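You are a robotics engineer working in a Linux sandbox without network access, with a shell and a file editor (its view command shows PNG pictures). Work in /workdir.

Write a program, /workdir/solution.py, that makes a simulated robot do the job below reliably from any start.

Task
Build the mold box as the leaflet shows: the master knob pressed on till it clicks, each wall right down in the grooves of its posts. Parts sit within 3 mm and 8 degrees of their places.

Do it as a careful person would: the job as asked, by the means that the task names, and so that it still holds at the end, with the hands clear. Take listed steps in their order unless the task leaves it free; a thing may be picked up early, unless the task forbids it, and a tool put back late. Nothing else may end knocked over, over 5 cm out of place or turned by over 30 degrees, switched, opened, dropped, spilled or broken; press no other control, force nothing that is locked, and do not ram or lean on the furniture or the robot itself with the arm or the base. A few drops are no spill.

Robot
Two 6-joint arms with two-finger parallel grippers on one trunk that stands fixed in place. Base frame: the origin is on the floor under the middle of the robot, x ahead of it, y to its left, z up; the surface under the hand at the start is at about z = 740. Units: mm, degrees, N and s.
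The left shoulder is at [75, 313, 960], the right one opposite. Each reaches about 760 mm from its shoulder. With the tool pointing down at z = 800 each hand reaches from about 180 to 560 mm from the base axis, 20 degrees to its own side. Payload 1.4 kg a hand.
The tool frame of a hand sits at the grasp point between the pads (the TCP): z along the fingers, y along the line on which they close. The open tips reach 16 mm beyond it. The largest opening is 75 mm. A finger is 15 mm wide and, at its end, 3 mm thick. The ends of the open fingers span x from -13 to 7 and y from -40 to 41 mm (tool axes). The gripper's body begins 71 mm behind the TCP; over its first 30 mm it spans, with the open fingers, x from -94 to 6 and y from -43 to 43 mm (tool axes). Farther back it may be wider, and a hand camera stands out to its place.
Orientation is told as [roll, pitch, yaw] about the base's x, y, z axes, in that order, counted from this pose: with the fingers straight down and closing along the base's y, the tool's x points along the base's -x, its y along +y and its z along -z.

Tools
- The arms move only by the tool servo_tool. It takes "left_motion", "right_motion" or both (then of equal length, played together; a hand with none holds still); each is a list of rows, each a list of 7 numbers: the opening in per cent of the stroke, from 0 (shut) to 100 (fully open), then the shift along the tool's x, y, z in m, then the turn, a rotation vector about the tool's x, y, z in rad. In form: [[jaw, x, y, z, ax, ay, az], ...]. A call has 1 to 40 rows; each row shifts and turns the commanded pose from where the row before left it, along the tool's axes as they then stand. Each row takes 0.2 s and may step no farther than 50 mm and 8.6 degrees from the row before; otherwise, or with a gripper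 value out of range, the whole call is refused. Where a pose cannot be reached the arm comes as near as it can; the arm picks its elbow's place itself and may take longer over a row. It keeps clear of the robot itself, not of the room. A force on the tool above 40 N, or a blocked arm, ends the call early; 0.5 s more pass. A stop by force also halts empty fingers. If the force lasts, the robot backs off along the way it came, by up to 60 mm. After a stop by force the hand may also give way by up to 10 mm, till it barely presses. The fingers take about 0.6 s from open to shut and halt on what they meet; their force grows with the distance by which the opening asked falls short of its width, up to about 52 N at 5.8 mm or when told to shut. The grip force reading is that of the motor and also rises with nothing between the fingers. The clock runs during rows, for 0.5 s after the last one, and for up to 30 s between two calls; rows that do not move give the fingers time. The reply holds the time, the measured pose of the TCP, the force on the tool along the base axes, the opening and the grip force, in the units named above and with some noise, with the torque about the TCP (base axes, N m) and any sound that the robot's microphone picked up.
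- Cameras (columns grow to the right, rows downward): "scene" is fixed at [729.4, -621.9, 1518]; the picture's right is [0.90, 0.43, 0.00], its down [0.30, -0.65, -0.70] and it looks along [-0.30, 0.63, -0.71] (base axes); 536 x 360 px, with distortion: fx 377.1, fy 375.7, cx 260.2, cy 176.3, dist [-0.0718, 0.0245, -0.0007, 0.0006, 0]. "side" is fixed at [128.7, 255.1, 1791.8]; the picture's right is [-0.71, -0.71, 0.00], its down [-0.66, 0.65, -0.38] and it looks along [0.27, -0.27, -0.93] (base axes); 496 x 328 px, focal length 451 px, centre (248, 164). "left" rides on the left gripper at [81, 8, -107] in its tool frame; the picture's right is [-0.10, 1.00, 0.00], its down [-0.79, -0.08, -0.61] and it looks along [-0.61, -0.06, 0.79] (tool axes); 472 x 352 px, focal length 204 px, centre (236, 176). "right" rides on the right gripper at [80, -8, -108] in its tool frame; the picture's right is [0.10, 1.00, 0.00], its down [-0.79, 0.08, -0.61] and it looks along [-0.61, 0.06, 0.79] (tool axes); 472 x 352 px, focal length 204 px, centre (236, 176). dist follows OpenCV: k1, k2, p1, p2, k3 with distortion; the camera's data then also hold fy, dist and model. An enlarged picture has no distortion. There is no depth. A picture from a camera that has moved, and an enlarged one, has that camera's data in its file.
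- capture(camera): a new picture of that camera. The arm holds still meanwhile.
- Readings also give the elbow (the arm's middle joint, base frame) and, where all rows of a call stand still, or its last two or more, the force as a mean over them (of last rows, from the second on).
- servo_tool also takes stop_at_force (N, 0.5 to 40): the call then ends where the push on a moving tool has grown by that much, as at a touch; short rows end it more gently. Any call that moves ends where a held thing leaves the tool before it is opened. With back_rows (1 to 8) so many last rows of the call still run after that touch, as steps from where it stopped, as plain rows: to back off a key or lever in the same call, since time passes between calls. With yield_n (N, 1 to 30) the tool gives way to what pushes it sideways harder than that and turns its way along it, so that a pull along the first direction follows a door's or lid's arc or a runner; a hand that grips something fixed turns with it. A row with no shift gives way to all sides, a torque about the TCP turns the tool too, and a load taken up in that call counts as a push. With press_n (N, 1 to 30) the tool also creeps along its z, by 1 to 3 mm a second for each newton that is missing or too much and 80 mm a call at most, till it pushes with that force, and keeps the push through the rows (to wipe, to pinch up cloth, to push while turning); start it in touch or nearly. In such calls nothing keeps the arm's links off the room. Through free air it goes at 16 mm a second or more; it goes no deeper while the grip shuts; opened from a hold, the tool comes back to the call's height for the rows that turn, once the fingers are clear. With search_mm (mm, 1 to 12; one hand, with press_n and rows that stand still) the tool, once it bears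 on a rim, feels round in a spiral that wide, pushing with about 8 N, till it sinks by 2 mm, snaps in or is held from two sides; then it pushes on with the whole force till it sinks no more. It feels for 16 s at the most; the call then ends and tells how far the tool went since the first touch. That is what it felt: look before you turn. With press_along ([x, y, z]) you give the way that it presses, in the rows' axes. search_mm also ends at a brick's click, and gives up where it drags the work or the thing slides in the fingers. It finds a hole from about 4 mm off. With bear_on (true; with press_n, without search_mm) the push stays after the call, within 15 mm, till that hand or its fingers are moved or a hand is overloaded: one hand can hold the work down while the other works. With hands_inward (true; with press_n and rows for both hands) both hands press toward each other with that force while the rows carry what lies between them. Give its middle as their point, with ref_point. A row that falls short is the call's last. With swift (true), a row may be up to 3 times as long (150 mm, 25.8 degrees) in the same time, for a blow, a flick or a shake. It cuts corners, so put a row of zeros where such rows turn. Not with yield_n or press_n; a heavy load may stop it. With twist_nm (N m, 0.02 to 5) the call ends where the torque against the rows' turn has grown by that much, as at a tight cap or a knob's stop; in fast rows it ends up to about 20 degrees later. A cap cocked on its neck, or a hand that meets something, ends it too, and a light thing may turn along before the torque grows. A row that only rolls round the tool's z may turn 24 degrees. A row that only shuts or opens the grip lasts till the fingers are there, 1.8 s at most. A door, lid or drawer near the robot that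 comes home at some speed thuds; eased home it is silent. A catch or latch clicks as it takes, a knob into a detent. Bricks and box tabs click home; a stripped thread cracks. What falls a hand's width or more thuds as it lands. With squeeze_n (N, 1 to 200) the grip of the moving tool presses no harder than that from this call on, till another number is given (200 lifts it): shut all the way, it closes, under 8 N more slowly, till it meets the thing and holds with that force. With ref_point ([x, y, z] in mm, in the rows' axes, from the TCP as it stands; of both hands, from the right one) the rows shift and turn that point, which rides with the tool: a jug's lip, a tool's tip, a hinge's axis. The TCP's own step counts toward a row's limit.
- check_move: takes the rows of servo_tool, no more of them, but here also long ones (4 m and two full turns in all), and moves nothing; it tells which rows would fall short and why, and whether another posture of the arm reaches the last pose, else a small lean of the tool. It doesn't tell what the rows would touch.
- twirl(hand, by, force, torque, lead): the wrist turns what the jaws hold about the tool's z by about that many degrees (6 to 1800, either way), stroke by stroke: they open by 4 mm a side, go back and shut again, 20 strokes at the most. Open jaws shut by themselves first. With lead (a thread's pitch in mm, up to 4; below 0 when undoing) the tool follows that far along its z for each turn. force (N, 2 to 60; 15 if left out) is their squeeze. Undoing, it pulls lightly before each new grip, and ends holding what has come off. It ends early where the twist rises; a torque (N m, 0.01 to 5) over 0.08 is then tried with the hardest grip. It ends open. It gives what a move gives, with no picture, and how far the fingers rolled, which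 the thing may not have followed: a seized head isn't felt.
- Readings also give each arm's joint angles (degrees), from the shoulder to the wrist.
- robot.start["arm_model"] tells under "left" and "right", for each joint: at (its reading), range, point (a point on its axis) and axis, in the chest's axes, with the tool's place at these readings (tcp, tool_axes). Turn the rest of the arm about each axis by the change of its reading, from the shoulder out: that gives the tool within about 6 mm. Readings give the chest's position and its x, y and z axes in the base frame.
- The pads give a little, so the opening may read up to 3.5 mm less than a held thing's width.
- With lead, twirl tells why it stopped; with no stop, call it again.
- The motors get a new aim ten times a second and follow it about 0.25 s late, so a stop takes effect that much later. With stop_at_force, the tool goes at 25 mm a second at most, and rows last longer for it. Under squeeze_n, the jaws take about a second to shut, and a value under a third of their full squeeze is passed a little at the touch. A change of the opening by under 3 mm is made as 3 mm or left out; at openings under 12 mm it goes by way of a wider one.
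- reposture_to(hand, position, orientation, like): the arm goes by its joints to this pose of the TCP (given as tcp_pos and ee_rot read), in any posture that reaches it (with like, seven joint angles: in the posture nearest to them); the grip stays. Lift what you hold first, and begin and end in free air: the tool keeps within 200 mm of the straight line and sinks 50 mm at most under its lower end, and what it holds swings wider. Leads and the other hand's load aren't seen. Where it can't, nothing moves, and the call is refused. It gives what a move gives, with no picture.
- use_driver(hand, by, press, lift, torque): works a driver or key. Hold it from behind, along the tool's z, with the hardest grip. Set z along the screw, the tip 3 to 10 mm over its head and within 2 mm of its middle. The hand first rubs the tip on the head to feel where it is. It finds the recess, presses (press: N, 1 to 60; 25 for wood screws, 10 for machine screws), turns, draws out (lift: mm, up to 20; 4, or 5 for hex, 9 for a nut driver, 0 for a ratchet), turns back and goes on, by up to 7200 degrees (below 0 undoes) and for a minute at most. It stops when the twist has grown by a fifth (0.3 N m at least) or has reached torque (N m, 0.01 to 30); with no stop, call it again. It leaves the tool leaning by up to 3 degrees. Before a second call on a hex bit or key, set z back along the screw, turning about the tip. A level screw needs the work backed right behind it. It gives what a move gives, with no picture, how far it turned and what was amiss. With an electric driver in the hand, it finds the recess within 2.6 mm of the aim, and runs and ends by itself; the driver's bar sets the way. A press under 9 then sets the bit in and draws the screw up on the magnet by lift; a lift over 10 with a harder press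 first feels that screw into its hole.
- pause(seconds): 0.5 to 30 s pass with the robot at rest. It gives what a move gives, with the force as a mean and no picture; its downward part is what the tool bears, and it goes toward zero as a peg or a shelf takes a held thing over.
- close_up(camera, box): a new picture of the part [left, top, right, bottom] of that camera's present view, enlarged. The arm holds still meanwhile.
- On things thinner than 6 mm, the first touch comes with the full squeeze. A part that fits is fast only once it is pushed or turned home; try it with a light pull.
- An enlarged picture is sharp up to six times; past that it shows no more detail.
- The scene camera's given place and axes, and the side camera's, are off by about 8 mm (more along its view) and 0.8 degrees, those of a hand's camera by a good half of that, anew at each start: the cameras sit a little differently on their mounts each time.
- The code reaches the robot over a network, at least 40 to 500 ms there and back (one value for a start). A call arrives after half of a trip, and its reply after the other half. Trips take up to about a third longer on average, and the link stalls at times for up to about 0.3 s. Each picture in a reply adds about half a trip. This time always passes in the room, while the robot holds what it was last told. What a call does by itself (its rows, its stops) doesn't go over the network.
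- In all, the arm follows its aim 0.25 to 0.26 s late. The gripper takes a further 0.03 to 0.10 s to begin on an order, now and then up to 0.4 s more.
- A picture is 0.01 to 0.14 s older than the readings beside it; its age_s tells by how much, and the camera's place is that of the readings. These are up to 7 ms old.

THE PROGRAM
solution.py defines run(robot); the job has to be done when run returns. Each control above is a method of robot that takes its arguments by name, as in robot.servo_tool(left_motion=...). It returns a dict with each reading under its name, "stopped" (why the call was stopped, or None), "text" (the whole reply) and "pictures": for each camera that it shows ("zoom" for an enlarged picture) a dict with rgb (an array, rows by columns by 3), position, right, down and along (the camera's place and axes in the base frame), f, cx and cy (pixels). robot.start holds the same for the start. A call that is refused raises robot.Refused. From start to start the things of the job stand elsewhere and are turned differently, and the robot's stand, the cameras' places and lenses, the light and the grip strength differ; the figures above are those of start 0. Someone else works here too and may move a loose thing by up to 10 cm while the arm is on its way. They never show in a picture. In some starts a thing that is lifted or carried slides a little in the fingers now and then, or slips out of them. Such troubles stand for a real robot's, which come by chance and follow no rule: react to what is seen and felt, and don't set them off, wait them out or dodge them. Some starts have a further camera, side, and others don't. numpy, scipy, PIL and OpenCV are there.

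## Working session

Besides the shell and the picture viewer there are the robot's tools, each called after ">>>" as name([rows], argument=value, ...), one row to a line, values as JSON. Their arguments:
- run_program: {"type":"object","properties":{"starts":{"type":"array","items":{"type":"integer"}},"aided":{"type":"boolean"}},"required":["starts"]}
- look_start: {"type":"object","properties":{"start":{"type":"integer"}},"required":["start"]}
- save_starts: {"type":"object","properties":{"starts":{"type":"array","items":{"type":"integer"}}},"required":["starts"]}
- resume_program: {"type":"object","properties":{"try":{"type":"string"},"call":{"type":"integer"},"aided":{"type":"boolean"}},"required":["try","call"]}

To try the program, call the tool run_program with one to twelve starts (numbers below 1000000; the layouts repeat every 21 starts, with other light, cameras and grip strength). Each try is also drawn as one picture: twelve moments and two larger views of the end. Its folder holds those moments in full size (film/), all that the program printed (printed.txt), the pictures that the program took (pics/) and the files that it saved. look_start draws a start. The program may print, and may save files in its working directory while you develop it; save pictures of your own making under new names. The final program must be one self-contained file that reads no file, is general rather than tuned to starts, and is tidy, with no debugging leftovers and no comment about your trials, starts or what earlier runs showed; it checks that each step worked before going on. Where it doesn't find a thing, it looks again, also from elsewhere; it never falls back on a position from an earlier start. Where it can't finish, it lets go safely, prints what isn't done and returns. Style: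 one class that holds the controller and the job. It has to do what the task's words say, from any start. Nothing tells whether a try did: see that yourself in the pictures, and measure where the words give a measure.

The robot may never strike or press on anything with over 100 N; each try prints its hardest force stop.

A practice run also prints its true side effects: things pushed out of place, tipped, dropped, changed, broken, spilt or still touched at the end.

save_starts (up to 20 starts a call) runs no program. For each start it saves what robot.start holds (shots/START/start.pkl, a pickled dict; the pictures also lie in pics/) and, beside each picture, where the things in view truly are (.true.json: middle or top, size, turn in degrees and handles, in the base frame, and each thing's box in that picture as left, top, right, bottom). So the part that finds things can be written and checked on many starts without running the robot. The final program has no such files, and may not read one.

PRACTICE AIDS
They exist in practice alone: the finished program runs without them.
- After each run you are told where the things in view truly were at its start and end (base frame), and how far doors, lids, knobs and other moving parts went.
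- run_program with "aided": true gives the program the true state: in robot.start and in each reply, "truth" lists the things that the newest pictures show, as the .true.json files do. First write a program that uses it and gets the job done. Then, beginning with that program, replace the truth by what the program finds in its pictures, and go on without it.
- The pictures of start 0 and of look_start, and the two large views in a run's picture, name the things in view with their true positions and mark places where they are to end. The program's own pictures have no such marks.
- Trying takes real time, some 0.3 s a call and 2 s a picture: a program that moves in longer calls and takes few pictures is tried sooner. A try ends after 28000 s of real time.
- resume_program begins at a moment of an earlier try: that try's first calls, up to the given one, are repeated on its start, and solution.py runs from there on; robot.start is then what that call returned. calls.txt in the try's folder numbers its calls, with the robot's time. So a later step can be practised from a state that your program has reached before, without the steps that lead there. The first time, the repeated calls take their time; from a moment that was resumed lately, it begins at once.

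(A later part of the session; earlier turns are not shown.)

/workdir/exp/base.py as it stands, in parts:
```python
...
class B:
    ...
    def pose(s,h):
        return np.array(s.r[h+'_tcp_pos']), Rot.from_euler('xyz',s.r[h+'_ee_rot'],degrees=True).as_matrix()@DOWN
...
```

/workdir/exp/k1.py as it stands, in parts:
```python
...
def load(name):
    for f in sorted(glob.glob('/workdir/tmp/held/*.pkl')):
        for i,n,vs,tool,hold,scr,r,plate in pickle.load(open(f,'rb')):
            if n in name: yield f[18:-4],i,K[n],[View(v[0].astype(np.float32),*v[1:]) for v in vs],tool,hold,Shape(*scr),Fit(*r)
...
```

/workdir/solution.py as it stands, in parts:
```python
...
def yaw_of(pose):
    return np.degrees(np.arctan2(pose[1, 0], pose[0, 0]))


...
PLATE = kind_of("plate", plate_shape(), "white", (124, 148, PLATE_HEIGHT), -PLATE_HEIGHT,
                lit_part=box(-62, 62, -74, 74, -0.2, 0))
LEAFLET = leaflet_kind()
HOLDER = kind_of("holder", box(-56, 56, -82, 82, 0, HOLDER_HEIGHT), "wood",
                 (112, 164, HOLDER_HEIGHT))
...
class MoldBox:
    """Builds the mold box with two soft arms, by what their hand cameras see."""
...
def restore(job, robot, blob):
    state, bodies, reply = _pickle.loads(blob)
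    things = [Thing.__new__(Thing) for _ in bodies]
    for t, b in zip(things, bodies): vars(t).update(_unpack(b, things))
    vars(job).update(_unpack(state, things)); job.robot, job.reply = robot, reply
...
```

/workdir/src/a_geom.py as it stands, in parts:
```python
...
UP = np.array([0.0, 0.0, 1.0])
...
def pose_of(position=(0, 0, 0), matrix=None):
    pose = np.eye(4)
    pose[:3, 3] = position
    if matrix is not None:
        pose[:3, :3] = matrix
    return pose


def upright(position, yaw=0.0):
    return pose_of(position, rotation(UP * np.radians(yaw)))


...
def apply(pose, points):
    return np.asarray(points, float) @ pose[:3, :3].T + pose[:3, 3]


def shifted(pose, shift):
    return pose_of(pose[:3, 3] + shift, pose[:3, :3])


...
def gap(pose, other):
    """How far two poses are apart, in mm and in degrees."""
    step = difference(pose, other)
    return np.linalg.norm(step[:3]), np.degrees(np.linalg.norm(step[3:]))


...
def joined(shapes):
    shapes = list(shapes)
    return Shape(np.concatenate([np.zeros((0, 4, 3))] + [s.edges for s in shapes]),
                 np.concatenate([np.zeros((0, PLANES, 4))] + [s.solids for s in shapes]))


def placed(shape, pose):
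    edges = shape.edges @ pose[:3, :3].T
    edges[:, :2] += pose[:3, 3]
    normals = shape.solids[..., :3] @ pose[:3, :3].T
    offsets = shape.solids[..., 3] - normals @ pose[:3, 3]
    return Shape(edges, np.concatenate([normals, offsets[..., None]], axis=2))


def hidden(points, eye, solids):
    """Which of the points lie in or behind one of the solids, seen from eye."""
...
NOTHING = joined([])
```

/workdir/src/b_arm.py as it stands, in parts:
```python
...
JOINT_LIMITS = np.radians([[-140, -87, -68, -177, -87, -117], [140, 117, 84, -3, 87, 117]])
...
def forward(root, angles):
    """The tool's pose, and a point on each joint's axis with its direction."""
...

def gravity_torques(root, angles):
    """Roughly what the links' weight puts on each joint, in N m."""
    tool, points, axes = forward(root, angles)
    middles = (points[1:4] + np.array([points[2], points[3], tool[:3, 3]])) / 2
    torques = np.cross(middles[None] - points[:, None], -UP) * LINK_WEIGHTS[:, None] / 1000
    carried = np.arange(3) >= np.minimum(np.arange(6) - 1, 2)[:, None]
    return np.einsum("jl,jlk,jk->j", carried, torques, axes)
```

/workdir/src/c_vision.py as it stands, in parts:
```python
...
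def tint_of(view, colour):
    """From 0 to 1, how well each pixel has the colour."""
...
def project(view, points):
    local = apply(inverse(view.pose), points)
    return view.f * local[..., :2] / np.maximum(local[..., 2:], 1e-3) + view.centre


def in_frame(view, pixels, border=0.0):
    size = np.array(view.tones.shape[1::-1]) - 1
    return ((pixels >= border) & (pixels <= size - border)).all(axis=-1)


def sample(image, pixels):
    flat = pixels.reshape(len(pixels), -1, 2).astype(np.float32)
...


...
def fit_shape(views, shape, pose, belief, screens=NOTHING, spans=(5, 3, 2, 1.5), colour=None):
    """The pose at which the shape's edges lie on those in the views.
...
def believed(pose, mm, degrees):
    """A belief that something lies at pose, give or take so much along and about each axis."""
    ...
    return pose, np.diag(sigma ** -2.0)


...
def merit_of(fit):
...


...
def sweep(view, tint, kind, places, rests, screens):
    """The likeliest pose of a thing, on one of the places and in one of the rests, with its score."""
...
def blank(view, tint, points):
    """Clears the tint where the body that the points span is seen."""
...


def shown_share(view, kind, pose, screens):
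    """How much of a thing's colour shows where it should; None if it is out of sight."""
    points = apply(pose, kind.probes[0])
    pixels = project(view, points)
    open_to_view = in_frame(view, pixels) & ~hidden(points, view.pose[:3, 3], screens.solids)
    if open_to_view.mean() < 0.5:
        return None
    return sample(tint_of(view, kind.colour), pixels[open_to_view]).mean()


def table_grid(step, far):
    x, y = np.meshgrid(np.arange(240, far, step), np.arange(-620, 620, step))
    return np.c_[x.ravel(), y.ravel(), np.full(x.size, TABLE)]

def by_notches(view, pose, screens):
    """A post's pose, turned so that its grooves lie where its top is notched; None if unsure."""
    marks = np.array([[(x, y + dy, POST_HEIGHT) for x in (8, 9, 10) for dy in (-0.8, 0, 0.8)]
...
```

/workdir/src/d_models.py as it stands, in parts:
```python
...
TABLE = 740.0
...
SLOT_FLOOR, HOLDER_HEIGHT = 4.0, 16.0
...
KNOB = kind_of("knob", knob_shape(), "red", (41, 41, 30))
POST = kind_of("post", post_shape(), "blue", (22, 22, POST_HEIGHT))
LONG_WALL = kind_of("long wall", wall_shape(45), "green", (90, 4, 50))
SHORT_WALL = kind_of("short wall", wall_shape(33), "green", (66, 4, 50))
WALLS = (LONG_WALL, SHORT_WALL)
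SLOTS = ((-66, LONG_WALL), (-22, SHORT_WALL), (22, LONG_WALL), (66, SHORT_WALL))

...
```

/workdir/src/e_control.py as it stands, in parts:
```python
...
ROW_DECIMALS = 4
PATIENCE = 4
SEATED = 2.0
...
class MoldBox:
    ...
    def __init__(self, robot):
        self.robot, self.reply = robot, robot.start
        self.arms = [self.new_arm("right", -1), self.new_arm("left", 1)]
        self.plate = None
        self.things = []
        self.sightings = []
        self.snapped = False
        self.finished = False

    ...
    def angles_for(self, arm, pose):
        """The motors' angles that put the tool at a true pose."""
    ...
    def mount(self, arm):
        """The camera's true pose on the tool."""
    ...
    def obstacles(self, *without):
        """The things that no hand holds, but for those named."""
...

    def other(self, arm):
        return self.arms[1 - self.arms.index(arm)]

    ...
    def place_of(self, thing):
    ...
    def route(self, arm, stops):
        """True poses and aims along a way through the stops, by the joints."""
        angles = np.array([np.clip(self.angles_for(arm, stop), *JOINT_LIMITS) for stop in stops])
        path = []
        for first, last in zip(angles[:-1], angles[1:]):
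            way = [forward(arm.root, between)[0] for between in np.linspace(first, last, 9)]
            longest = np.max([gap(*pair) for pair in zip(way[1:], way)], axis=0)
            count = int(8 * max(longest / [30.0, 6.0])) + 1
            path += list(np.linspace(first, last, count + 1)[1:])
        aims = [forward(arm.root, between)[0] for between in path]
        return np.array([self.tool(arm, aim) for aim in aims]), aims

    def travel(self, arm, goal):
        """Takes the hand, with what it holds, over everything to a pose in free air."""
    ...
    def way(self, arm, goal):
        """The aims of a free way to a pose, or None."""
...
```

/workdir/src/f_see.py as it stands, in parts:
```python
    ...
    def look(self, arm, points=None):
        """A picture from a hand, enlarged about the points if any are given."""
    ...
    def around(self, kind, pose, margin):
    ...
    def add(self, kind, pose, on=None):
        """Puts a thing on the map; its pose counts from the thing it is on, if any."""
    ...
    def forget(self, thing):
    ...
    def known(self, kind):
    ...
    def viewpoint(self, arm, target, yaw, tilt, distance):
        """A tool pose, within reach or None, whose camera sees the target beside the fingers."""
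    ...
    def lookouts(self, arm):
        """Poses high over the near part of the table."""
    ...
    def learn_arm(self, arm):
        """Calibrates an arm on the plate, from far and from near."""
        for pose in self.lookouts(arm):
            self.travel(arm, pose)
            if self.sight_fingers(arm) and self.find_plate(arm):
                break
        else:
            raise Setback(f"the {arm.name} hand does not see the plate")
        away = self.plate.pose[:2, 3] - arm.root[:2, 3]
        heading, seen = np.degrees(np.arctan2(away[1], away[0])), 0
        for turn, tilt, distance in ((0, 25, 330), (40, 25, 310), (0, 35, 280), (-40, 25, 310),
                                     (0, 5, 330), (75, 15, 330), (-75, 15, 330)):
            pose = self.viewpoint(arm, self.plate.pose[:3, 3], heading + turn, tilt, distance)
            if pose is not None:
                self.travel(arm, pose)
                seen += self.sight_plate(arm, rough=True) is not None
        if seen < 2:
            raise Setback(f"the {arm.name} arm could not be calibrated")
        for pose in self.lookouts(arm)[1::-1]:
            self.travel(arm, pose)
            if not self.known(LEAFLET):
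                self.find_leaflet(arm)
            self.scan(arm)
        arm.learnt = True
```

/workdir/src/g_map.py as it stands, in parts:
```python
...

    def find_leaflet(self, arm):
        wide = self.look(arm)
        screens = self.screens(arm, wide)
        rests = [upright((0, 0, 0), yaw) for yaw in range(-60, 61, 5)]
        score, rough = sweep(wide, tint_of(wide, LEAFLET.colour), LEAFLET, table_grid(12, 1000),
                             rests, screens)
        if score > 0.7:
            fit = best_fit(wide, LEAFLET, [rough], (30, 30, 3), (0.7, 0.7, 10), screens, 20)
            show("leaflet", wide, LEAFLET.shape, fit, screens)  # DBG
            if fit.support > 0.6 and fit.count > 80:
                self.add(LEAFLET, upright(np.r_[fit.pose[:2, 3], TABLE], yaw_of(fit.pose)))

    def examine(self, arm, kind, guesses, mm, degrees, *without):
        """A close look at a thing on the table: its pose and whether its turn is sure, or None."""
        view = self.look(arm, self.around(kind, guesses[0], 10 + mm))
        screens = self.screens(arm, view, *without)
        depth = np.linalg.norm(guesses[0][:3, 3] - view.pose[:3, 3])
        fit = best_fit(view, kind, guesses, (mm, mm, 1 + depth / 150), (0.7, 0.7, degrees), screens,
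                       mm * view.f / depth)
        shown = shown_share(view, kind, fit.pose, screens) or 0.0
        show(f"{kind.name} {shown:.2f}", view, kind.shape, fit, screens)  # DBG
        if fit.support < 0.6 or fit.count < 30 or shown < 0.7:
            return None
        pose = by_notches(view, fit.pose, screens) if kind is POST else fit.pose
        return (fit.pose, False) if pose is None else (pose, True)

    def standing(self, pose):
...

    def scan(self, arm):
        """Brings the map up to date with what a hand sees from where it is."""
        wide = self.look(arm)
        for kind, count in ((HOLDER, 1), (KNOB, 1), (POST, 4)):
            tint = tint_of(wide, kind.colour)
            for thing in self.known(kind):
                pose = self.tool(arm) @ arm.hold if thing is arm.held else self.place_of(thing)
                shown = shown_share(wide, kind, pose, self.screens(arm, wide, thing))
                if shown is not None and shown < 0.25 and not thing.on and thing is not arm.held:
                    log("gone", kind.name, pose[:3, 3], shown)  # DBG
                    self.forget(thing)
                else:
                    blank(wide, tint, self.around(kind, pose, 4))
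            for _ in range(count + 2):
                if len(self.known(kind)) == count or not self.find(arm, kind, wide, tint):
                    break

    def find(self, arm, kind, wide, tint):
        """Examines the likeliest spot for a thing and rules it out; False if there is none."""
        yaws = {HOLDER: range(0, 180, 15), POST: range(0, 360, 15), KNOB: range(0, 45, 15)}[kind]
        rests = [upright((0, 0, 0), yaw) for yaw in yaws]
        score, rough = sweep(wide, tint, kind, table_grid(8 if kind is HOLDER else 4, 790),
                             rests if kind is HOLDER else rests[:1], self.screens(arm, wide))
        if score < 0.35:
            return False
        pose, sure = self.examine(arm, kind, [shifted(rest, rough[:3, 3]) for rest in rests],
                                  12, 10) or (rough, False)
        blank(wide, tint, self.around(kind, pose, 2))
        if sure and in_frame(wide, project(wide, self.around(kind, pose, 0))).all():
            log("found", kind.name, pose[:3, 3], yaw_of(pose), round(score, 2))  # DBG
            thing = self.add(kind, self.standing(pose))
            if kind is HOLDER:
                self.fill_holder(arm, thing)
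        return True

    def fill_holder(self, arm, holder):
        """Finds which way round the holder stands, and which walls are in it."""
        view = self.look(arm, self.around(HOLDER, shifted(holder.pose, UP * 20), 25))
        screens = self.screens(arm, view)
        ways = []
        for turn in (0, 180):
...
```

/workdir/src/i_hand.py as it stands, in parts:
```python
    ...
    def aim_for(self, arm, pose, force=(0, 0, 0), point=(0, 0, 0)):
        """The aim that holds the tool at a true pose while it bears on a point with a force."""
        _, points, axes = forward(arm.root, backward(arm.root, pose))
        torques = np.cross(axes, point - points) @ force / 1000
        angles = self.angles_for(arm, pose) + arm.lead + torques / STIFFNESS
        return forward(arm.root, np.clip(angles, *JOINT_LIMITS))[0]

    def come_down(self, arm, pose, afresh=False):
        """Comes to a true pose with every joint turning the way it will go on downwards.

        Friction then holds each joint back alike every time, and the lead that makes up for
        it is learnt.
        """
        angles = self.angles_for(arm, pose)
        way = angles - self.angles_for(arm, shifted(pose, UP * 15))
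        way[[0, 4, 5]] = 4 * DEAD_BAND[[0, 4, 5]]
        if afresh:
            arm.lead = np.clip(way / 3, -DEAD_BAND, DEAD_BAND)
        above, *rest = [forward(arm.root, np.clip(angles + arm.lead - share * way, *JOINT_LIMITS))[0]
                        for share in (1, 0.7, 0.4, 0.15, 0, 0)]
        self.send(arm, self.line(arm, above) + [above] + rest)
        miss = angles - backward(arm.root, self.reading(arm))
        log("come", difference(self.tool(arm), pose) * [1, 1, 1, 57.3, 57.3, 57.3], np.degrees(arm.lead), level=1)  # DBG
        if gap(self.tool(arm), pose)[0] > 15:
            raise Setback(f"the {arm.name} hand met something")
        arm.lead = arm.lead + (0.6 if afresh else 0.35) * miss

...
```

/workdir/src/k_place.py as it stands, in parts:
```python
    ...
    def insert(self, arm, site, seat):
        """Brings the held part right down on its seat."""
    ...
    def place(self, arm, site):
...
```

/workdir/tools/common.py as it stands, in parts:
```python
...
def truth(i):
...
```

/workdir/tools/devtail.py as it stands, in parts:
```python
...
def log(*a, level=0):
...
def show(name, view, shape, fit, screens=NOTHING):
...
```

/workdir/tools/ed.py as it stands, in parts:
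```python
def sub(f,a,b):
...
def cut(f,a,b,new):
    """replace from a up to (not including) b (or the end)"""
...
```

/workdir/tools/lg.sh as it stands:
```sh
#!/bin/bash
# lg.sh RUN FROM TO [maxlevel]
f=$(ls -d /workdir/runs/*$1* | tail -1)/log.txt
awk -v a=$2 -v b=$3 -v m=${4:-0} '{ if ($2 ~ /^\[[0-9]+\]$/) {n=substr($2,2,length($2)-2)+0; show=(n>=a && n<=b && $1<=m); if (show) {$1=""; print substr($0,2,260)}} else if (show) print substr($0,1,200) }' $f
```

```bash
cd /workdir && cat exp/m7.py && cat tools/dev.py | head -60 && ls shots | tr '\n' ' ' && python3 - <<'E'
import json,glob
d=json.load(open(sorted(glob.glob('shots/0/pics/*scene*.true.json'))[0]))
print(json.dumps(d)[:1500])
E
```

```text
# offline planning on the true layouts
import sys; sys.path.insert(0,'/workdir/tools')
import subprocess; subprocess.run(['python3','/workdir/tools/build.py'])
exec(open('/workdir/solution.py').read())
from common import load,truth
import time
PY={0:50,1:45,2:-3,3:-60,4:0,5:0,6:112,7:100,8:95,9:16,10:38,11:-52,12:54,13:-112,14:42,15:55,16:92,17:10,18:53,19:98,20:40}
def world(i):
    job=MoldBox(SimpleNamespace(start=load(i)))
    job.plate=job.add(PLATE,upright((565 if i==18 else 520,PY[i],750.5)))
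    T=truth(i); seen=set()
    for t in T:
        k=(t['name'],tuple(np.round(np.array(t['centre'])/5)))
        if k in seen: continue
        seen.add(k); c=np.array(t['centre'],float); yaw=t.get('yaw',t.get('turn',0))
        if 'post' in t['name']: job.add(POST,upright((c[0],c[1],740),yaw))
        elif 'knob' in t['name']: job.add(KNOB,upright((c[0],c[1],740),yaw))
        elif 'holder' in t['name']:
            h=job.add(HOLDER,upright((c[0],c[1],740),yaw))
            for y,kind in SLOTS: job.add(kind,pose_of((0,y,4)),h)
    job.add(LEAFLET,upright((job.plate.pose[0,3]+315,PY[i]-130,740)))
    return job
def desc(tool):
    z=tool[:3,2]; y=tool[:3,1]; h=np.degrees(np.arctan2(y[1],y[0]))-90; f=np.array([np.cos(np.radians(h)),np.sin(np.radians(h)),0])
    return f'{wrapped(h):.0f}/{np.degrees(np.arctan2(z@f,-z[2])):.0f}'
if __name__=='__main__':
  print(truth(0)[0])
  for i in map(int,sys.argv[1:]) if len(sys.argv)>1 else range(21):
    job=world(i); out=[]; t0=time.time()
    for step in STEPS:
        while not all(job.occupant(s) for s in step):
            try: arm,thing,g,site=job.plan(step)
            except Setback as e:
                out.append(step[0].kind.name+' FAIL'); s=[s for s in step if not job.occupant(s)][0]; job.add(s.kind,s.poses[0],job.plate); continue
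            cost=float(_LOG[-1].split()[-3]); G=GRASPS[thing.kind].poses[g]
            (poses,c),=job.destinations(thing.kind,[site],thing); k=c[:,job.arms.index(arm),g].argmin(); fin=k<len(site.poses)
            a=desc(job.place_of(thing)@G)
            thing.pose,thing.on=(site.poses[k],job.plate) if fin else (poses[k],None)
            out.append(f"{thing.kind.name[0]}{arm.name[0].upper()} {a}>{desc(job.place_of(thing)@G).split('/')[0]}{'' if fin else '*'}"+(f" ({cost:.0f})" if cost>3.5 else ''))
    print(i,f'{time.time()-t0:.0f}s',' '.join(out))
import sys,glob,pickle,json,os,time
sys.path.insert(0,'/workdir/tools')
for _n in sorted(glob.glob('/workdir/src/[a-d]_*.py')): exec(compile(open(_n).read(),_n,'exec'),globals())
np.set_printoptions(precision=2,suppress=True,linewidth=200)
def rgb_of(view): return np.clip(view.tones*0.95,0,255).astype(np.uint8)
def overlay(view,shape,screens=NOTHING,s=2,col=(0,255,0),im=None):
    if im is None: im=cv2.resize(rgb_of(view),None,fx=s,fy=s,interpolation=cv2.INTER_CUBIC)
    _,px,_,_=edge_points(view,shape,screens,spacing=3)
    for u in px: cv2.circle(im,tuple(int(round(v)) for v in (u+0.5)*s-0.5),1 if s>1.5 else 0,col,-1)
    return im
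def sheet(ims,cols,out='/workdir/tmp/a.png',labels=None):
    H=max(i.shape[0] for i in ims);W=max(i.shape[1] for i in ims); o=[]
    for k,i in enumerate(ims):
        c=np.zeros((H,W,3),np.uint8); c[:i.shape[0],:i.shape[1]]=i
        if labels: cv2.putText(c,str(labels[k]),(4,16),0,0.5,(255,255,0),1)
        o.append(c)
    while len(o)%cols: o.append(o[0]*0)
    cv2.imwrite(out,np.vstack([np.hstack(o[k:k+cols]) for k in range(0,len(o),cols)])[...,::-1])
def pics(run): return pickle.load(open(glob.glob(f'/workdir/runs/{run}')[0]+'/pics.pkl','rb'))
def V(p,grey=100): return view_of(p,camera_pose(p),np.ones(3)*grey)
def readpose(r,h): return pose_of(r[h+'_tcp_pos'],Rotation.from_euler('xyz',r[h+'_ee_rot'],degrees=True).as_matrix()@TOOL_DOWN)
0 1 10 11 12 13 14 15 16 17 18 19 2 20 21 22 23 24 25 26 27 28 29 3 30 31 32 33 34 35 36 37 38 39 4 5 6 7 8 9 {"time_s": 0.0, "things": [{"name": "corner post", "centre": [370.0, -3.0, 765.0], "size": [22.0, 22.0, 50.0], "yaw": 109.0, "tilt": 0, "foot_top_z": [740.0, 790.0], "box": [230, 172, 239, 191]}, {"name": "corner post", "centre": [462.0, -73.0, 765.0], "size": [22.0, 22.0, 50.0], "yaw": -79.0, "tilt": 0, "foot_top_z": [740.0, 790.0], "box": [249, 200, 259, 220]}, {"name": "corner post", "centre": [415.0, -132.0, 765.0], "size": [22.0, 22.0, 50.0], "yaw": 91.0, "tilt": 0, "foot_top_z": [740.0, 790.0], "box": [220, 211, 233, 231]}, {"name": "corner post", "centre": [613.0, -291.0, 765.0], "size": [22.0, 22.0, 50.0], "yaw": 82.0, "tilt": 0, "foot_top_z": [740.0, 790.0], "box": [266, 294, 282, 318]}, {"name": "long mold wall", "centre": [367.0, 267.0, 769.0], "size": [90.0, 4.0, 50.0], "yaw": -72.0, "tilt": 0, "foot_top_z": [744.0, 794.0], "box": [271, 112, 275, 138]}, {"name": "short mold wall", "centre": [409.0, 281.0, 769.0],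 "size": [66.0, 4.0, 50.0], "yaw": -72.0, "tilt": 0, "foot_top_z": [744.0, 794.0], "box": [284, 115, 288, 137]}, {"name": "long mold wall", "centre": [451.0, 294.0, 769.0], "size": [90.0, 4.0, 50.0], "yaw": -72.0, "tilt": 0, "foot_top_z": [744.0, 794.0], "box": [298, 114, 302, 141]}, {"name": "short mold wall", "centre": [493.0, 307.0, 769.0], "size": [66.0, 4.0, 50.0], "yaw": -72.0, "tilt": 0, "foot_top_z": [744.0, 794.0], "box": [312, 117, 315, 139]}, {"name": "master knob", "centre": [618.0, -132.0, 755.0], "size": [42.0, 42.0, 30.0], "yaw": 66.0, "tilt
```

```bash
cd /workdir && cat tools/common.py | head -30; python3 - <<'E'
import sys; sys.path.insert(0,'/workdir/tools')
from common import load,truth
import numpy as np
for i in range(21):
    T=truth(i); seen=set(); o={}
    for t in T:
        k=(t['name'],tuple(np.round(np.array(t['centre'])/5)))
        if k in seen or 'wall' in t['name'] and 'holder' not in t['name']: continue
        seen.add(k); o.setdefault(t['name'].split()[-1],[]).append(f"{t['centre'][0]:.0f},{t['centre'][1]:.0f}"+(f"/{t['yaw']:.0f}" if 'post' not in t['name'] and 'knob' not in t['name'] else ''))
    print(i,' '.join(k+':'+' '.join(v) for k,v in o.items()))
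E
grep -h "fit leaflet" runs/027_start*/log.txt | head -20
```

```text
import pickle, json, glob, numpy as np, cv2
def load(i): return pickle.load(open(f'/workdir/shots/{i}/start.pkl','rb'))
def truth(i):
    th={}
    for f in glob.glob(f'/workdir/shots/{i}/pics/*.true.json'):
        for t in json.load(open(f))['things']:
            th[(t['name'],tuple(t['centre']))]=t
    return [t for k,t in sorted(th.items())]
def proj(p,X):
    X=np.atleast_2d(X)-np.array(p['position'])
    x=X@np.array(p['right']);y=X@np.array(p['down']);z=X@np.array(p['along'])
    x=x/z;y=y/z
    if 'dist' in p:
        k1,k2,p1,p2,k3=p['dist'];r=x*x+y*y;g=1+k1*r+k2*r*r+k3*r**3
        x,y=x*g+2*p1*x*y+p2*(r+2*x*x),y*g+p1*(r+2*y*y)+2*p2*x*y
    return np.c_[x*p['f']+p['cx'],y*p.get('fy',p['f'])+p['cy']]
def topview(p,z=750,x0=200,x1=900,y0=-650,y1=550,s=1.0):
    xs=np.arange(x1,x0,-1/s);ys=np.arange(y1,y0,-1/s)
    X,Y=np.meshgrid(xs,ys,indexing='ij')
    uv=proj(p,np.c_[X.ravel(),Y.ravel(),np.full(X.size,z)]).astype(np.float32).reshape(*X.shape,2)
    return cv2.remap(p['rgb'],uv[...,0],uv[...,1],cv2.INTER_LINEAR)
0 post:370,-3 415,-132 462,-73 613,-291 knob:618,-132 holder:430,287/-72
1 post:399,-267 405,-132 466,-162 629,-159 knob:588,-81 holder:429,236/-78
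2 post:393,-33 458,-128 510,-342 610,-270 knob:620,-124 holder:430,251/-57
3 post:422,-189 469,-277 639,-326 692,-248 knob:562,-213 holder:431,148/-91
4 post:404,-369 503,-234 514,-182 552,-335 knob:679,-114 holder:502,222/-101
5 post:423,-43 526,-253 538,-174 615,-154 knob:677,-100 holder:437,213/-117
6 post:396,-274 494,-180 535,-291 625,-100 knob:513,-60 holder:491,362/-77
7 post:370,-186 480,-86 567,-44 725,-150 knob:624,-89 holder:516,313/-58
8 post:361,-93 460,-333 519,-148 662,-129 knob:580,-136 holder:485,353/-107
9 post:410,-165 457,-306 484,-260 570,-293 knob:670,9 holder:454,226/-125
10 post:425,-145 529,-229 629,-152 631,-304 knob:539,-117 holder:484,327/-126
11 post:442,-180 534,-251 541,-495 699,-298 knob:645,-184 holder:468,180/-120
12 post:338,-67 456,-365 548,-322 554,-114 knob:569,-60 holder:480,240/-65
13 post:377,-230 465,-398 583,-510 627,-224 knob:498,-280 holder:538,112/-92
14 post:407,29 424,-72 500,-298 586,-310 knob:604,-154 holder:432,216/-90
15 post:421,-110 477,-108 489,-217 629,-193 knob:548,-121 holder:497,217/-84
16 post:392,96 419,-334 423,-257 541,-134 knob:657,-34 holder:444,353/-57
17 post:454,-194 498,-250 575,-374 667,-180 knob:581,-153 holder:434,159/-72
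18 post:441,-9 499,-231 501,-121 673,-318 knob:595,-104 holder:488,225/-95
19 post:395,54 485,-167 703,-136 758,-108 knob:531,-38 holder:436,334/-124
20 post:458,-146 544,-362 595,-186 601,-293 knob:542,-82 holder:422,254/-109
2 [16] fit leaflet 0.95 102
2 [15] fit leaflet 0.84 140
2 [15] fit leaflet 0.85 134
2 [15] fit leaflet 0.94 116
2 [15] fit leaflet 0.7 117
2 [12] fit leaflet 0.73 115
2 [15] fit leaflet 0.95 110
2 [16] fit leaflet 0.93 117
2 [14] fit leaflet 0.8 121
2 [14] fit leaflet 0.78 109
2 [14] fit leaflet 0.81 138
2 [15] fit leaflet 0.8 122
```

```bash
cd /workdir && python3 tools/build.py && python3 - <<'E'
import sys,glob,pickle
sys.path.insert(0,'/workdir/tools')
exec(open('/workdir/solution.py').read())
for d in sorted(glob.glob('runs/02[67]_*')):
    M=pickle.load(open(d+'/marks.pkl','rb')); k=sorted(M)[min(3,len(M)-1)]
    job=MoldBox.__new__(MoldBox); restore(job,None,M[k])
    print(d[5:],k,[(t.kind.name,np.round(t.pose[:2,3]).tolist(),round(yaw_of(t.pose))) for t in job.things if t.kind in (LEAFLET,PLATE,HOLDER)])
E
ls runs/027_start12 runs/027_start12/film
```

```text
1767 lines
026_start0 66 [('plate', [519.0, 49.0], 0), ('leaflet', [775.0, 65.0], -3), ('holder', [431.0, 288.0], -73)]
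026_start1 63 [('plate', [519.0, 55.0], 0), ('leaflet', [760.0, 108.0], 3), ('holder', [426.0, 242.0], -78)]
026_start2 63 [('plate', [524.0, 2.0], 0), ('leaflet', [865.0, -72.0], -2), ('holder', [436.0, 255.0], -57)]
026_start3 60 [('plate', [524.0, -42.0], 1), ('leaflet', [865.0, -18.0], 2), ('holder', [441.0, 144.0], -91)]
027_start10 57 [('plate', [520.0, 46.0], 0), ('leaflet', [836.0, 23.0], 3), ('holder', [481.0, 323.0], -125)]
027_start11 55 [('plate', [518.0, -51.0], 0), ('leaflet', [834.0, -184.0], 1), ('holder', [473.0, 171.0], -121)]
027_start12 91 [('plate', [520.0, 46.0], 0), ('leaflet', [795.0, 62.0], -9)]
027_start14 84 [('plate', [521.0, 34.0], -2), ('leaflet', [821.0, -39.0], 10), ('holder', [439.0, 202.0], -92)]
027_start15 91 [('plate', [517.0, 57.0], 1), ('leaflet', [794.0, 172.0], -10)]
027_start16 79 [('plate', [527.0, 114.0], 2), ('leaflet', [806.0, 238.0], -6)]
027_start4 96 [('plate', [515.0, 5.0], 1), ('leaflet', [839.0, -13.0], 4)]
027_start5 56 [('plate', [516.0, -5.0], 0), ('leaflet', [838.0, -79.0], 8), ('holder', [424.0, 211.0], -116)]
027_start6 86 [('plate', [514.0, 106.0], 1), ('leaflet', [797.0, 162.0], -1), ('holder', [509.0, 372.0], 103)]
027_start7 76 [('plate', [514.0, 102.0], 0), ('leaflet', [833.0, 201.0], -2), ('holder', [508.0, 320.0], -59)]
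027_start8 75 [('plate', [521.0, 95.0], -1), ('leaflet', [792.0, 148.0], 9), ('holder', [513.0, 359.0], 74)]
027_start9 79 [('plate', [512.0, -8.0], -1), ('leaflet', [814.0, 131.0], -2), ('holder', [452.0, 219.0], -125)]
runs/027_start12:
calls.pkl
calls.txt
film
film.png
log.txt
marks.pkl
pics
printed.txt
solution.py
store.pkl

runs/027_start12/film:
00_0s.png
01_39s.png
02_62s.png
03_103s.png
04_151s.png
05_187s.png
06_275s.png
07_347s.png
08_485s.png
09_671s.png
10_746s.png
11_868s.png
```

View /workdir/runs/027_start12/film/03_103s.png

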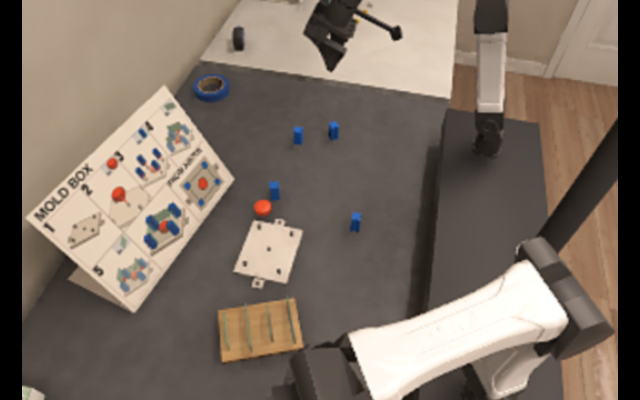

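```bash
cd /workdir && cat runs/027_start12/printed.txt | head; ls runs/027_start12/pics | head -40 | tr '\n' ' '; tools/lg.sh 027_start12 0 95 2 | cut -c1-110 | head -70
```

```text
setbacks [0, 5, 5, 5, 5] False
000_left.json 000_left.png 000_right.json 000_right.png 000_scene.json 000_scene.png 000_side.json 000_side.png 002_right.json 002_right.png 003_zoom.json 003_zoom.png 004_right.json 004_right.png 005_zoom.json 005_zoom.png 008_zoom.json 008_zoom.png 010_zoom.json 010_zoom.png 013_zoom.json 013_zoom.png 015_zoom.json 015_zoom.png 018_right.json 018_right.png 019_right.json 019_right.png 020_zoom.json 020_zoom.png 021_zoom.json 021_zoom.png 022_zoom.json 022_zoom.png 024_right.json 024_right.png 025_zoom.json 025_zoom.png 026_zoom.json 026_zoom.png [0] checkpoint 0
[1] send right 9 [-2.79 1.07 0.07] [0.0, 0.5, -0.3] None
[3] fit fingers 0.86 149
[5] fit first plate 0.97 409
[5] plate right 0.97 409 miss [ 0. 0. -10.18 -1.16 0.18 0. ] sig [0.49 0.51 0.89 0.23 0.26 0.13]
[6] send right 10 [ 0.42 -1.91 0.91] [3.1, 2.1, 1.1] None
[7] fit plate 0.97 402
[7] plate right 0.97 402 miss [-3.26 5.18 3.36 0.39 0.03 0.17] sig [0.36 0.26 0.57 0.23 0.27 0.13]
[8] send right 10 [-0.28 1.28 3.58] [0.9, 1.0, 1.1] None
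[9] fit plate 0.94 415
[9] plate right 0.94 415 miss [ 1.12 0.01 -0.82 0.36 0.01 0.01] sig [0.13 0.34 0.47 0.21 0.29 0.11]
[10] send right 12 [0.7 0.49 4.84] [1.0, 0.1, 1.1] None
[11] fit plate 0.95 477
[11] plate right 0.95 477 miss [-1.2 0.18 0.85 0.07 0.01 0.01] sig [0.32 0.19 0.35 0.14 0.19 0.11]
[12] send right 12 [ 1.32 -0.37 2.12] [-0.3, -1.0, -0.7] None
[13] fit plate 0.97 411
[13] plate right 0.97 411 miss [ 1.47 0.5 -0.28 0.06 0.54 0.11] sig [0.33 0.13 0.39 0.25 0.2 0.17]
[14] send right 14 [-1.32 0.93 -1.52] [3.6, 1.7, 0.1] None
[15] fit leaflet 0.85 134
[17] fit holder 0.64 0.56 236
[18] fit knob 0.96 0.94 126
[18] found knob [558.09 -51.6 739.47] -5.71 0.66
[19] fit post 1.00 0.93 260
[19] notches [0.3 0.3 0. 0.01]
[20] send right 7 [ 0.53 -1.28 2.32] [0.8, 0.1, 1.4] None
[22] fit holder 0.54 0.62 240
[23] fit holder 0.65 0.47 253
[24] fit post 1.00 0.91 180
[24] notches [0.3 0.3 0. 0. ]
[24] found post [ 548.14 -100.7 738.25] -153.53 0.83
[25] fit post 1.00 0.94 178
[25] notches [0.3 0.3 0. 0.01]
[25] found post [ 550.62 -311.02 737.39] -177.31 0.77
[26] fit post 1.00 0.47 132
[26] checkpoint 26
[27] send right 17 [ 0.32 -0.37 0.16] [2.9, -1.4, 1.4] None
[28] send left 18 [-2.16 1.22 0.42] [-3.0, 1.7, -1.8] None
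[30] fit fingers 0.86 146
[32] fit first plate 0.96 385
[32] plate left 0.96 385 miss [ 4. -6.86 -12.11 -0.19 2.23 0.16] sig [0.46 0.28 0.91 0.33 0.34 0.16]
[33] send left 8 [0.45 1.24 3.76] [1.1, 0.1, 2.2] None
[34] fit plate 0.97 409
[34] plate left 0.97 409 miss [-1.64 -2.65 0.83 -0.17 0.14 -0.07] sig [0.37 0.18 0.52 0.23 0.25 0.15]
[35] send left 11 [0.22 0.43 3.95] [0.6, 0.3, 0.9] None
[36] fit plate 0.98 428
[36] plate left 0.98 428 miss [ 0.15 -0.58 1.2 -0.61 0.02 -0.1 ] sig [0.33 0.12 0.4 0.23 0.2 0.16]
[37] send left 12 [ 0.44 -1.4 4. ] [0.3, -0.8, 0.7] None
[38] fit plate 0.95 475
[38] plate left 0.95 475 miss [ 1.4 0.32 0.8 -0.31 -0.01 0.25] sig [0.32 0.14 0.3 0.14 0.17 0.12]
[39] send left 12 [-0.97 -0.92 0.96] [-1.4, 0.7, -1.0] None
[40] fit plate 0.92 449
[40] plate left 0.92 449 miss [ 0.14 -0.03 0.37 -0.34 -0.09 0.04] sig [0.19 0.35 0.5 0.21 0.27 0.11]
[41] send left 15 [ 0.61 0.56 -0.45] [2.4, -0.5, 2.1] None
[43] fit post 0.81 0.38 123
[44] fit post 0.00 0.88 98
[45] send left 7 [0.24 0.43 3.19] [0.6, 0.1, 0.9] None
[47] fit holder 1.00 0.71 189
[48] fit post 1.00 0.94 247
[48] notches [0.3 0.3 0.01 0. ]
[48] found post [337.55 -71.71 737.89] 94.77 0.91
[49] fit post 1.00 0.91 268
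[49] notches [0.3 0.3 0. 0.01]
[49] found post [ 454.56 -372.53 738.28] 33.0 0.86
[49] checkpoint 49
[50] send left 4 [0.14 0.33 2.99] [0.6, 0.3, 0.9] None
[52] fit holder 1.00 0.71 189
[53] send left 7 [ 0.26 -2.51 -0.62] [3.1, -1.5, 1.4] None
[55] send left 11 [ 1.22 -0.72 -0.04] [3.5, -0.8, 2.0] None
[57] fit holder 0.81 0.58 293
[58] fit holder 0.60 0.39 300
```

```bash
cd /workdir && cp -r src tmp/src_bak2 && cat > tmp/p1.py <<'E'
import sys; sys.path.insert(0,'/workdir/tools')
from ed import *
sub('b_arm.py','''def gravity_torques(root, angles):''','''def limited(angles):
    """The angles within their limits; an arm that can stretch no farther points the same way."""
    excess = max(JOINT_LIMITS[0, 2] - angles[2], 0)
    return np.clip(angles + excess * np.array([0, -0.49, 1, -0.51, 0, 0]), *JOINT_LIMITS)


def gravity_torques(root, angles):''')
sub('e_control.py','np.array([np.clip(self.angles_for(arm, stop), *JOINT_LIMITS) for stop in stops])','np.array([limited(self.angles_for(arm, stop)) for stop in stops])')
sub('i_hand.py','forward(arm.root, np.clip(angles, *JOINT_LIMITS))[0]','forward(arm.root, limited(angles))[0]')
sub('i_hand.py','np.clip(angles + arm.lead - share * way, *JOINT_LIMITS)','limited(angles + arm.lead - share * way)')
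sub('e_control.py','PATIENCE = 4','PATIENCE = 6')
sub('e_control.py','''        self.sightings = []
''','''        self.sightings = []
        self.misses = []
''')

cut('f_see.py','''        for pose in self.lookouts(arm)[1::-1]:''',None,'''        arm.learnt = True
''')

cut('c_vision.py','def shown_share(','def table_grid','''def shown_share(view, kind, pose, screens, slack=0.0):
    """How much of a thing's colour shows within slack mm of where it should; None if out of sight."""
    points = apply(pose, kind.probes[0])
    pixels = project(view, points)
    open_to_view = (in_frame(view, pixels) & ((points - view.pose[:3, 3]) @ view.pose[:3, 2] > 20)
                    & ~hidden(points, view.pose[:3, 3], screens.solids))
    if open_to_view.mean() < 0.5:
        return None
    size = 2 * int(slack * view.f / gap(view.pose, pose)[0]) + 1
    tint = cv2.dilate(tint_of(view, kind.colour), np.ones((size, size), np.uint8))
    return sample(tint, pixels[open_to_view]).mean()


''')
sub('c_vision.py','''np.full(x.size, TABLE)]

def by_notches''','''np.full(x.size, TABLE)]


def by_notches''')

sub('d_models.py','''SLOTS = (''','''COUNTS = {HOLDER: 1, KNOB: 1, POST: 4, LONG_WALL: 2, SHORT_WALL: 2}
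SLOTS = (''')

sub('g_map.py','''        if fit.support < 0.6 or fit.count < 30 or shown < 0.7:''','''        if fit.support < {KNOB: 0.5, POST: 0.6, HOLDER: 0.7}[kind] or fit.count < 30 or shown < 0.7:''')
cut('g_map.py','    def scan(self, arm):',None,'''    def scan(self, arm):
        """Brings the map up to date with what a hand sees from where it is.

        Returns leads to what it could not make out: how likely each is, its kind and its place.
        """
        wide, leads = self.look(arm), []
        if not self.known(LEAFLET):
            self.find_leaflet(arm, wide)
        for kind in (HOLDER, KNOB, POST):
            tint = tint_of(wide, kind.colour)
            for thing in self.known(kind):
                pose = self.place_of(thing)
                shown = shown_share(wide, kind, pose, self.screens(arm, wide, thing), 8)
                if shown is not None and shown < 0.4 and not thing.on:
                    log("gone", kind.name, pose[:3, 3], shown)  # DBG
                    self.forget(thing)
                else:
                    blank(wide, tint, self.around(kind, pose, 6))
            for _ in range(COUNTS[kind] + 2):
                if not self.missing(kind):
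                    break
                rests = [upright((0, 0, 0), yaw) for yaw in SEARCH_YAWS[kind]]
                score, rough = sweep(wide, tint, kind, table_grid(8 if kind is HOLDER else 4, 850),
                                     rests if kind is HOLDER else rests[:1], self.screens(arm, wide))
                if score < 0.35:
                    break
                found = self.make_out(arm, kind, [shifted(rest, rough[:3, 3]) for rest in rests], wide)
                blank(wide, tint, self.around(kind, found.pose if found else rough, 3))
                if not found:
                    leads.append((score, kind, rough[:3, 3]))
        return leads

    def make_out(self, arm, kind, guesses, wide):
        """Puts a thing on the map if a close look leaves no doubt about it."""
        pose, sure = self.examine(arm, kind, guesses, 30 if kind is HOLDER else 12, 10) or (None, False)
        if not sure or not in_frame(wide, project(wide, self.around(kind, pose, 0))).all():
            return None
        log("found", kind.name, pose[:3, 3], yaw_of(pose))  # DBG
        thing = self.add(kind, self.standing(pose))
        if kind is HOLDER and not self.fill_holder(arm, thing):
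            return self.forget(thing)
        return thing

    def fill_holder(self, arm, holder):
        """Finds which way round the holder stands and which walls are in it; False if unsure."""
        view = self.look(arm, self.around(HOLDER, shifted(holder.pose, UP * 20), 25))
        screens = self.screens(arm, view)
        ways = []
        for turn in (0, 180):
            pose = holder.pose @ upright((0, 0, 0), turn)
            pose = fit_shape([view], HOLDER.shape, pose, believed(pose, 4, 1), NOTHING, (6, 4, 2)).pose
            fits = []
            for y, kind in SLOTS:
                guess = pose @ pose_of((0, y, SLOT_FLOOR))
                fits.append(fit_shape([view], kind.shape, guess, believed(guess, 1, 1),
                                      joined([screens, placed(HOLDER.shape, pose)]), (3, 2)))
                show(f"in holder {turn}", view, kind.shape, fits[-1], screens)  # DBG
            ways.append((sum(max(merit_of(fit), 0) for fit in fits), turn, fits))
        _, turn, fits = max(ways, key=lambda way: way[0])
        log("holder ways", [(round(w[0]), [round(float(f.support), 2) for f in w[2]]) for w in ways])  # DBG
        holder.pose = holder.pose @ upright((0, 0, 0), turn)
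        for (y, kind), fit in sorted(zip(SLOTS, fits), key=lambda pair: -pair[1].support):
            if fit.support > 0.5 and self.missing(kind):
                self.add(kind, pose_of((0, y, SLOT_FLOOR)), holder)
        return not any(map(self.missing, WALLS))

    def missing(self, kind):
        return len(self.known(kind)) < COUNTS[kind]

    def follow(self, kind, spot):
        """Looks at a spot from up to three sides, till a thing of the kind is made out there."""
        options = []
        for arm, turn, tilt, distance in product(self.arms, (0, 35, -35, 70, -70), (0, 15, 30), (270, 330)):
            away = spot - arm.root[:3, 3]
            yaw = np.degrees(np.arctan2(away[1], away[0])) + turn
            pose = self.viewpoint(arm, spot, yaw, tilt, distance)
            if pose is not None:
                blocked = hidden(apply(pose, [arm.mount[:3, 3]]), spot + UP * 20, self.solids())[0]
                options.append((100 * blocked + tilt + abs(turn) / 3 + distance / 10, yaw, arm, pose))
        tried = []
        for _, yaw, arm, pose in sorted(options, key=lambda option: option[0]):
            there = any(np.linalg.norm(self.place_of(thing)[:2, 3] - spot[:2]) < 25
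                        for thing in self.known(kind))
            if there or not self.missing(kind) or len(tried) == 3:
                return
            if all(abs(yaw - other) > 30 for other in tried):
                tried.append(yaw)
                self.travel(arm, pose)
                self.scan(arm)

    def survey(self):
        """Looks from one lookout after another, following up leads, till all is on the map."""
        for first in (0, 2, 4):
            leads = []
            for arm in self.arms[::-1]:
                for pose in self.lookouts(arm)[first:first + 2]:
                    if any(map(self.missing, COUNTS)) or not self.surveyed:
                        self.travel(arm, pose)
                        leads += self.scan(arm)
                        self.surveyed = bool(self.known(LEAFLET))
            for _, kind, spot in sorted(leads, key=lambda lead: -lead[0])[:6]:
                self.follow(kind, spot)
        self.surveyed = True
''')
sub('g_map.py','''    def find_leaflet(self, arm):
        wide = self.look(arm)
''','''    def find_leaflet(self, arm, wide):
''')
sub('e_control.py','''        self.snapped = False
''','''        self.surveyed = False
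        self.snapped = False
''')
sub('e_control.py','''    def other(self, arm):''','''    def solids(self, *without):
        return joined(placed(kind.shape, pose) for kind, pose in self.obstacles(*without)).solids

    def other(self, arm):''')
sub('d_models.py','''SLOTS = (''','''SEARCH_YAWS = {HOLDER: range(0, 180, 15), POST: range(0, 360, 15), KNOB: range(0, 45, 15)}
SLOTS = (''')
E
python3 tmp/p1.py && python3 tools/build.py && cat exp/m8.py && cat exp/k1.py | head -40
```

```text
1812 lines
import sys; sys.argv=sys.argv[:1]; __name__='x'
exec(open('/workdir/exp/m7.py').read())
def best(job,kind,pose,without,spare):
    c=job.grasp_costs(kind,pose[None],job.obstacles(*without),spare)[0]; a,g=np.unravel_index(c.argmin(),c.shape)
    t=pose@GRASPS[kind].poses[g]
    return f'{c.min():.1f} {job.arms[a].name[0]} {desc(t)} n={np.isfinite(c).sum()} lee={leeway(backward(job.arms[a].root,t)):.0f}'
job=world(18)
for s in STEPS[0]+STEPS[1]+STEPS[2]:
    t=[t for t in job.known(s.kind) if not t.on][0]; t.pose,t.on=s.poses[0],job.plate
s=STEPS[3][0]
for lean in (0,2,4,6,8):
  print(18,lean,[best(job,LONG_WALL,job.plate.pose@pose_of(s.poses[0][:3,3]+UP*z,rotation([0,-np.radians(lean),0])@s.poses[0][:3,:3]),(),12) for z in (0,35)])
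job=world(13)
W=sorted(job.known(SHORT_WALL),key=lambda t:-job.place_of(t)[0,3]); print(job.place_of(W[0])[:3,3],yaw_of(job.place_of(W[0])))
for lean in (-10,-8,-6,-4,0,4,6,8,10):
  print(13,lean,best(job,SHORT_WALL,job.place_of(W[0])@pose_of(matrix=rotation([np.radians(lean),0,0])),job.known(LONG_WALL)+W,18))
job=world(19)
P=sorted(job.known(POST),key=lambda t:-t.pose[0,3]); print(P[0].pose[:3,3],yaw_of(P[0].pose),job.known(LEAFLET)[0].pose[:3,3],[t for t in truth(19) if 'leaf' in t['name']][:1])
for turn in (-30,-20,-10,0,10,20,30):
  print(19,turn,best(job,POST,P[0].pose@upright((0,0,0),turn),P+job.known(KNOB)+job.known(LEAFLET),18))
import sys; sys.path.insert(0,'/workdir/tools')
from dev import *
K={k.name:k for k in (KNOB,POST,LONG_WALL,SHORT_WALL)}
def load(name):
    for f in sorted(glob.glob('/workdir/tmp/held/*.pkl')):
        for i,n,vs,tool,hold,scr,r,plate in pickle.load(open(f,'rb')):
            if n in name: yield f[18:-4],i,K[n],[View(v[0].astype(np.float32),*v[1:]) for v in vs],tool,hold,Shape(*scr),Fit(*r)
def variant(kind,views,tool,hold,scr):
    best=None
    g0=tool@squared(hold,kind); bel=believed_held(g0,tool,kind)
    r=fit_shape(views,kind.shape,g0,bel,scr,(24,16,10,6,4),kind.colour)
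    for turn in (0,15,-15):
        g=r.pose@upright((0,0,0),turn)
        f=fit_shape(views,kind.shape,g,believed_held(g,tool,kind),scr,(4,3,2,2))
        if best is None or f.support>best.support: best=f
    return r,best
if __name__=='__main__':
    last=None
    for run,i,kind,views,tool,hold,scr,old in load(['knob']):
        r,f=variant(kind,views,tool,hold,scr)
        if run!=last: ref=inverse(tool)@f.pose; last=run; print(run)
        d=lambda p:np.r_[(inverse(tool)@p)[:3,3]-ref[:3,3],np.degrees((inverse(tool)@p)[:3,2]-ref[:3,2])[[0,1]]].round(1)
        if run[-2:] in('t5','16','t9'): print(i,d(old.pose),round(old.support,2),d(r.pose),round(r.support,2),d(f.pose),round(f.support,2))
```

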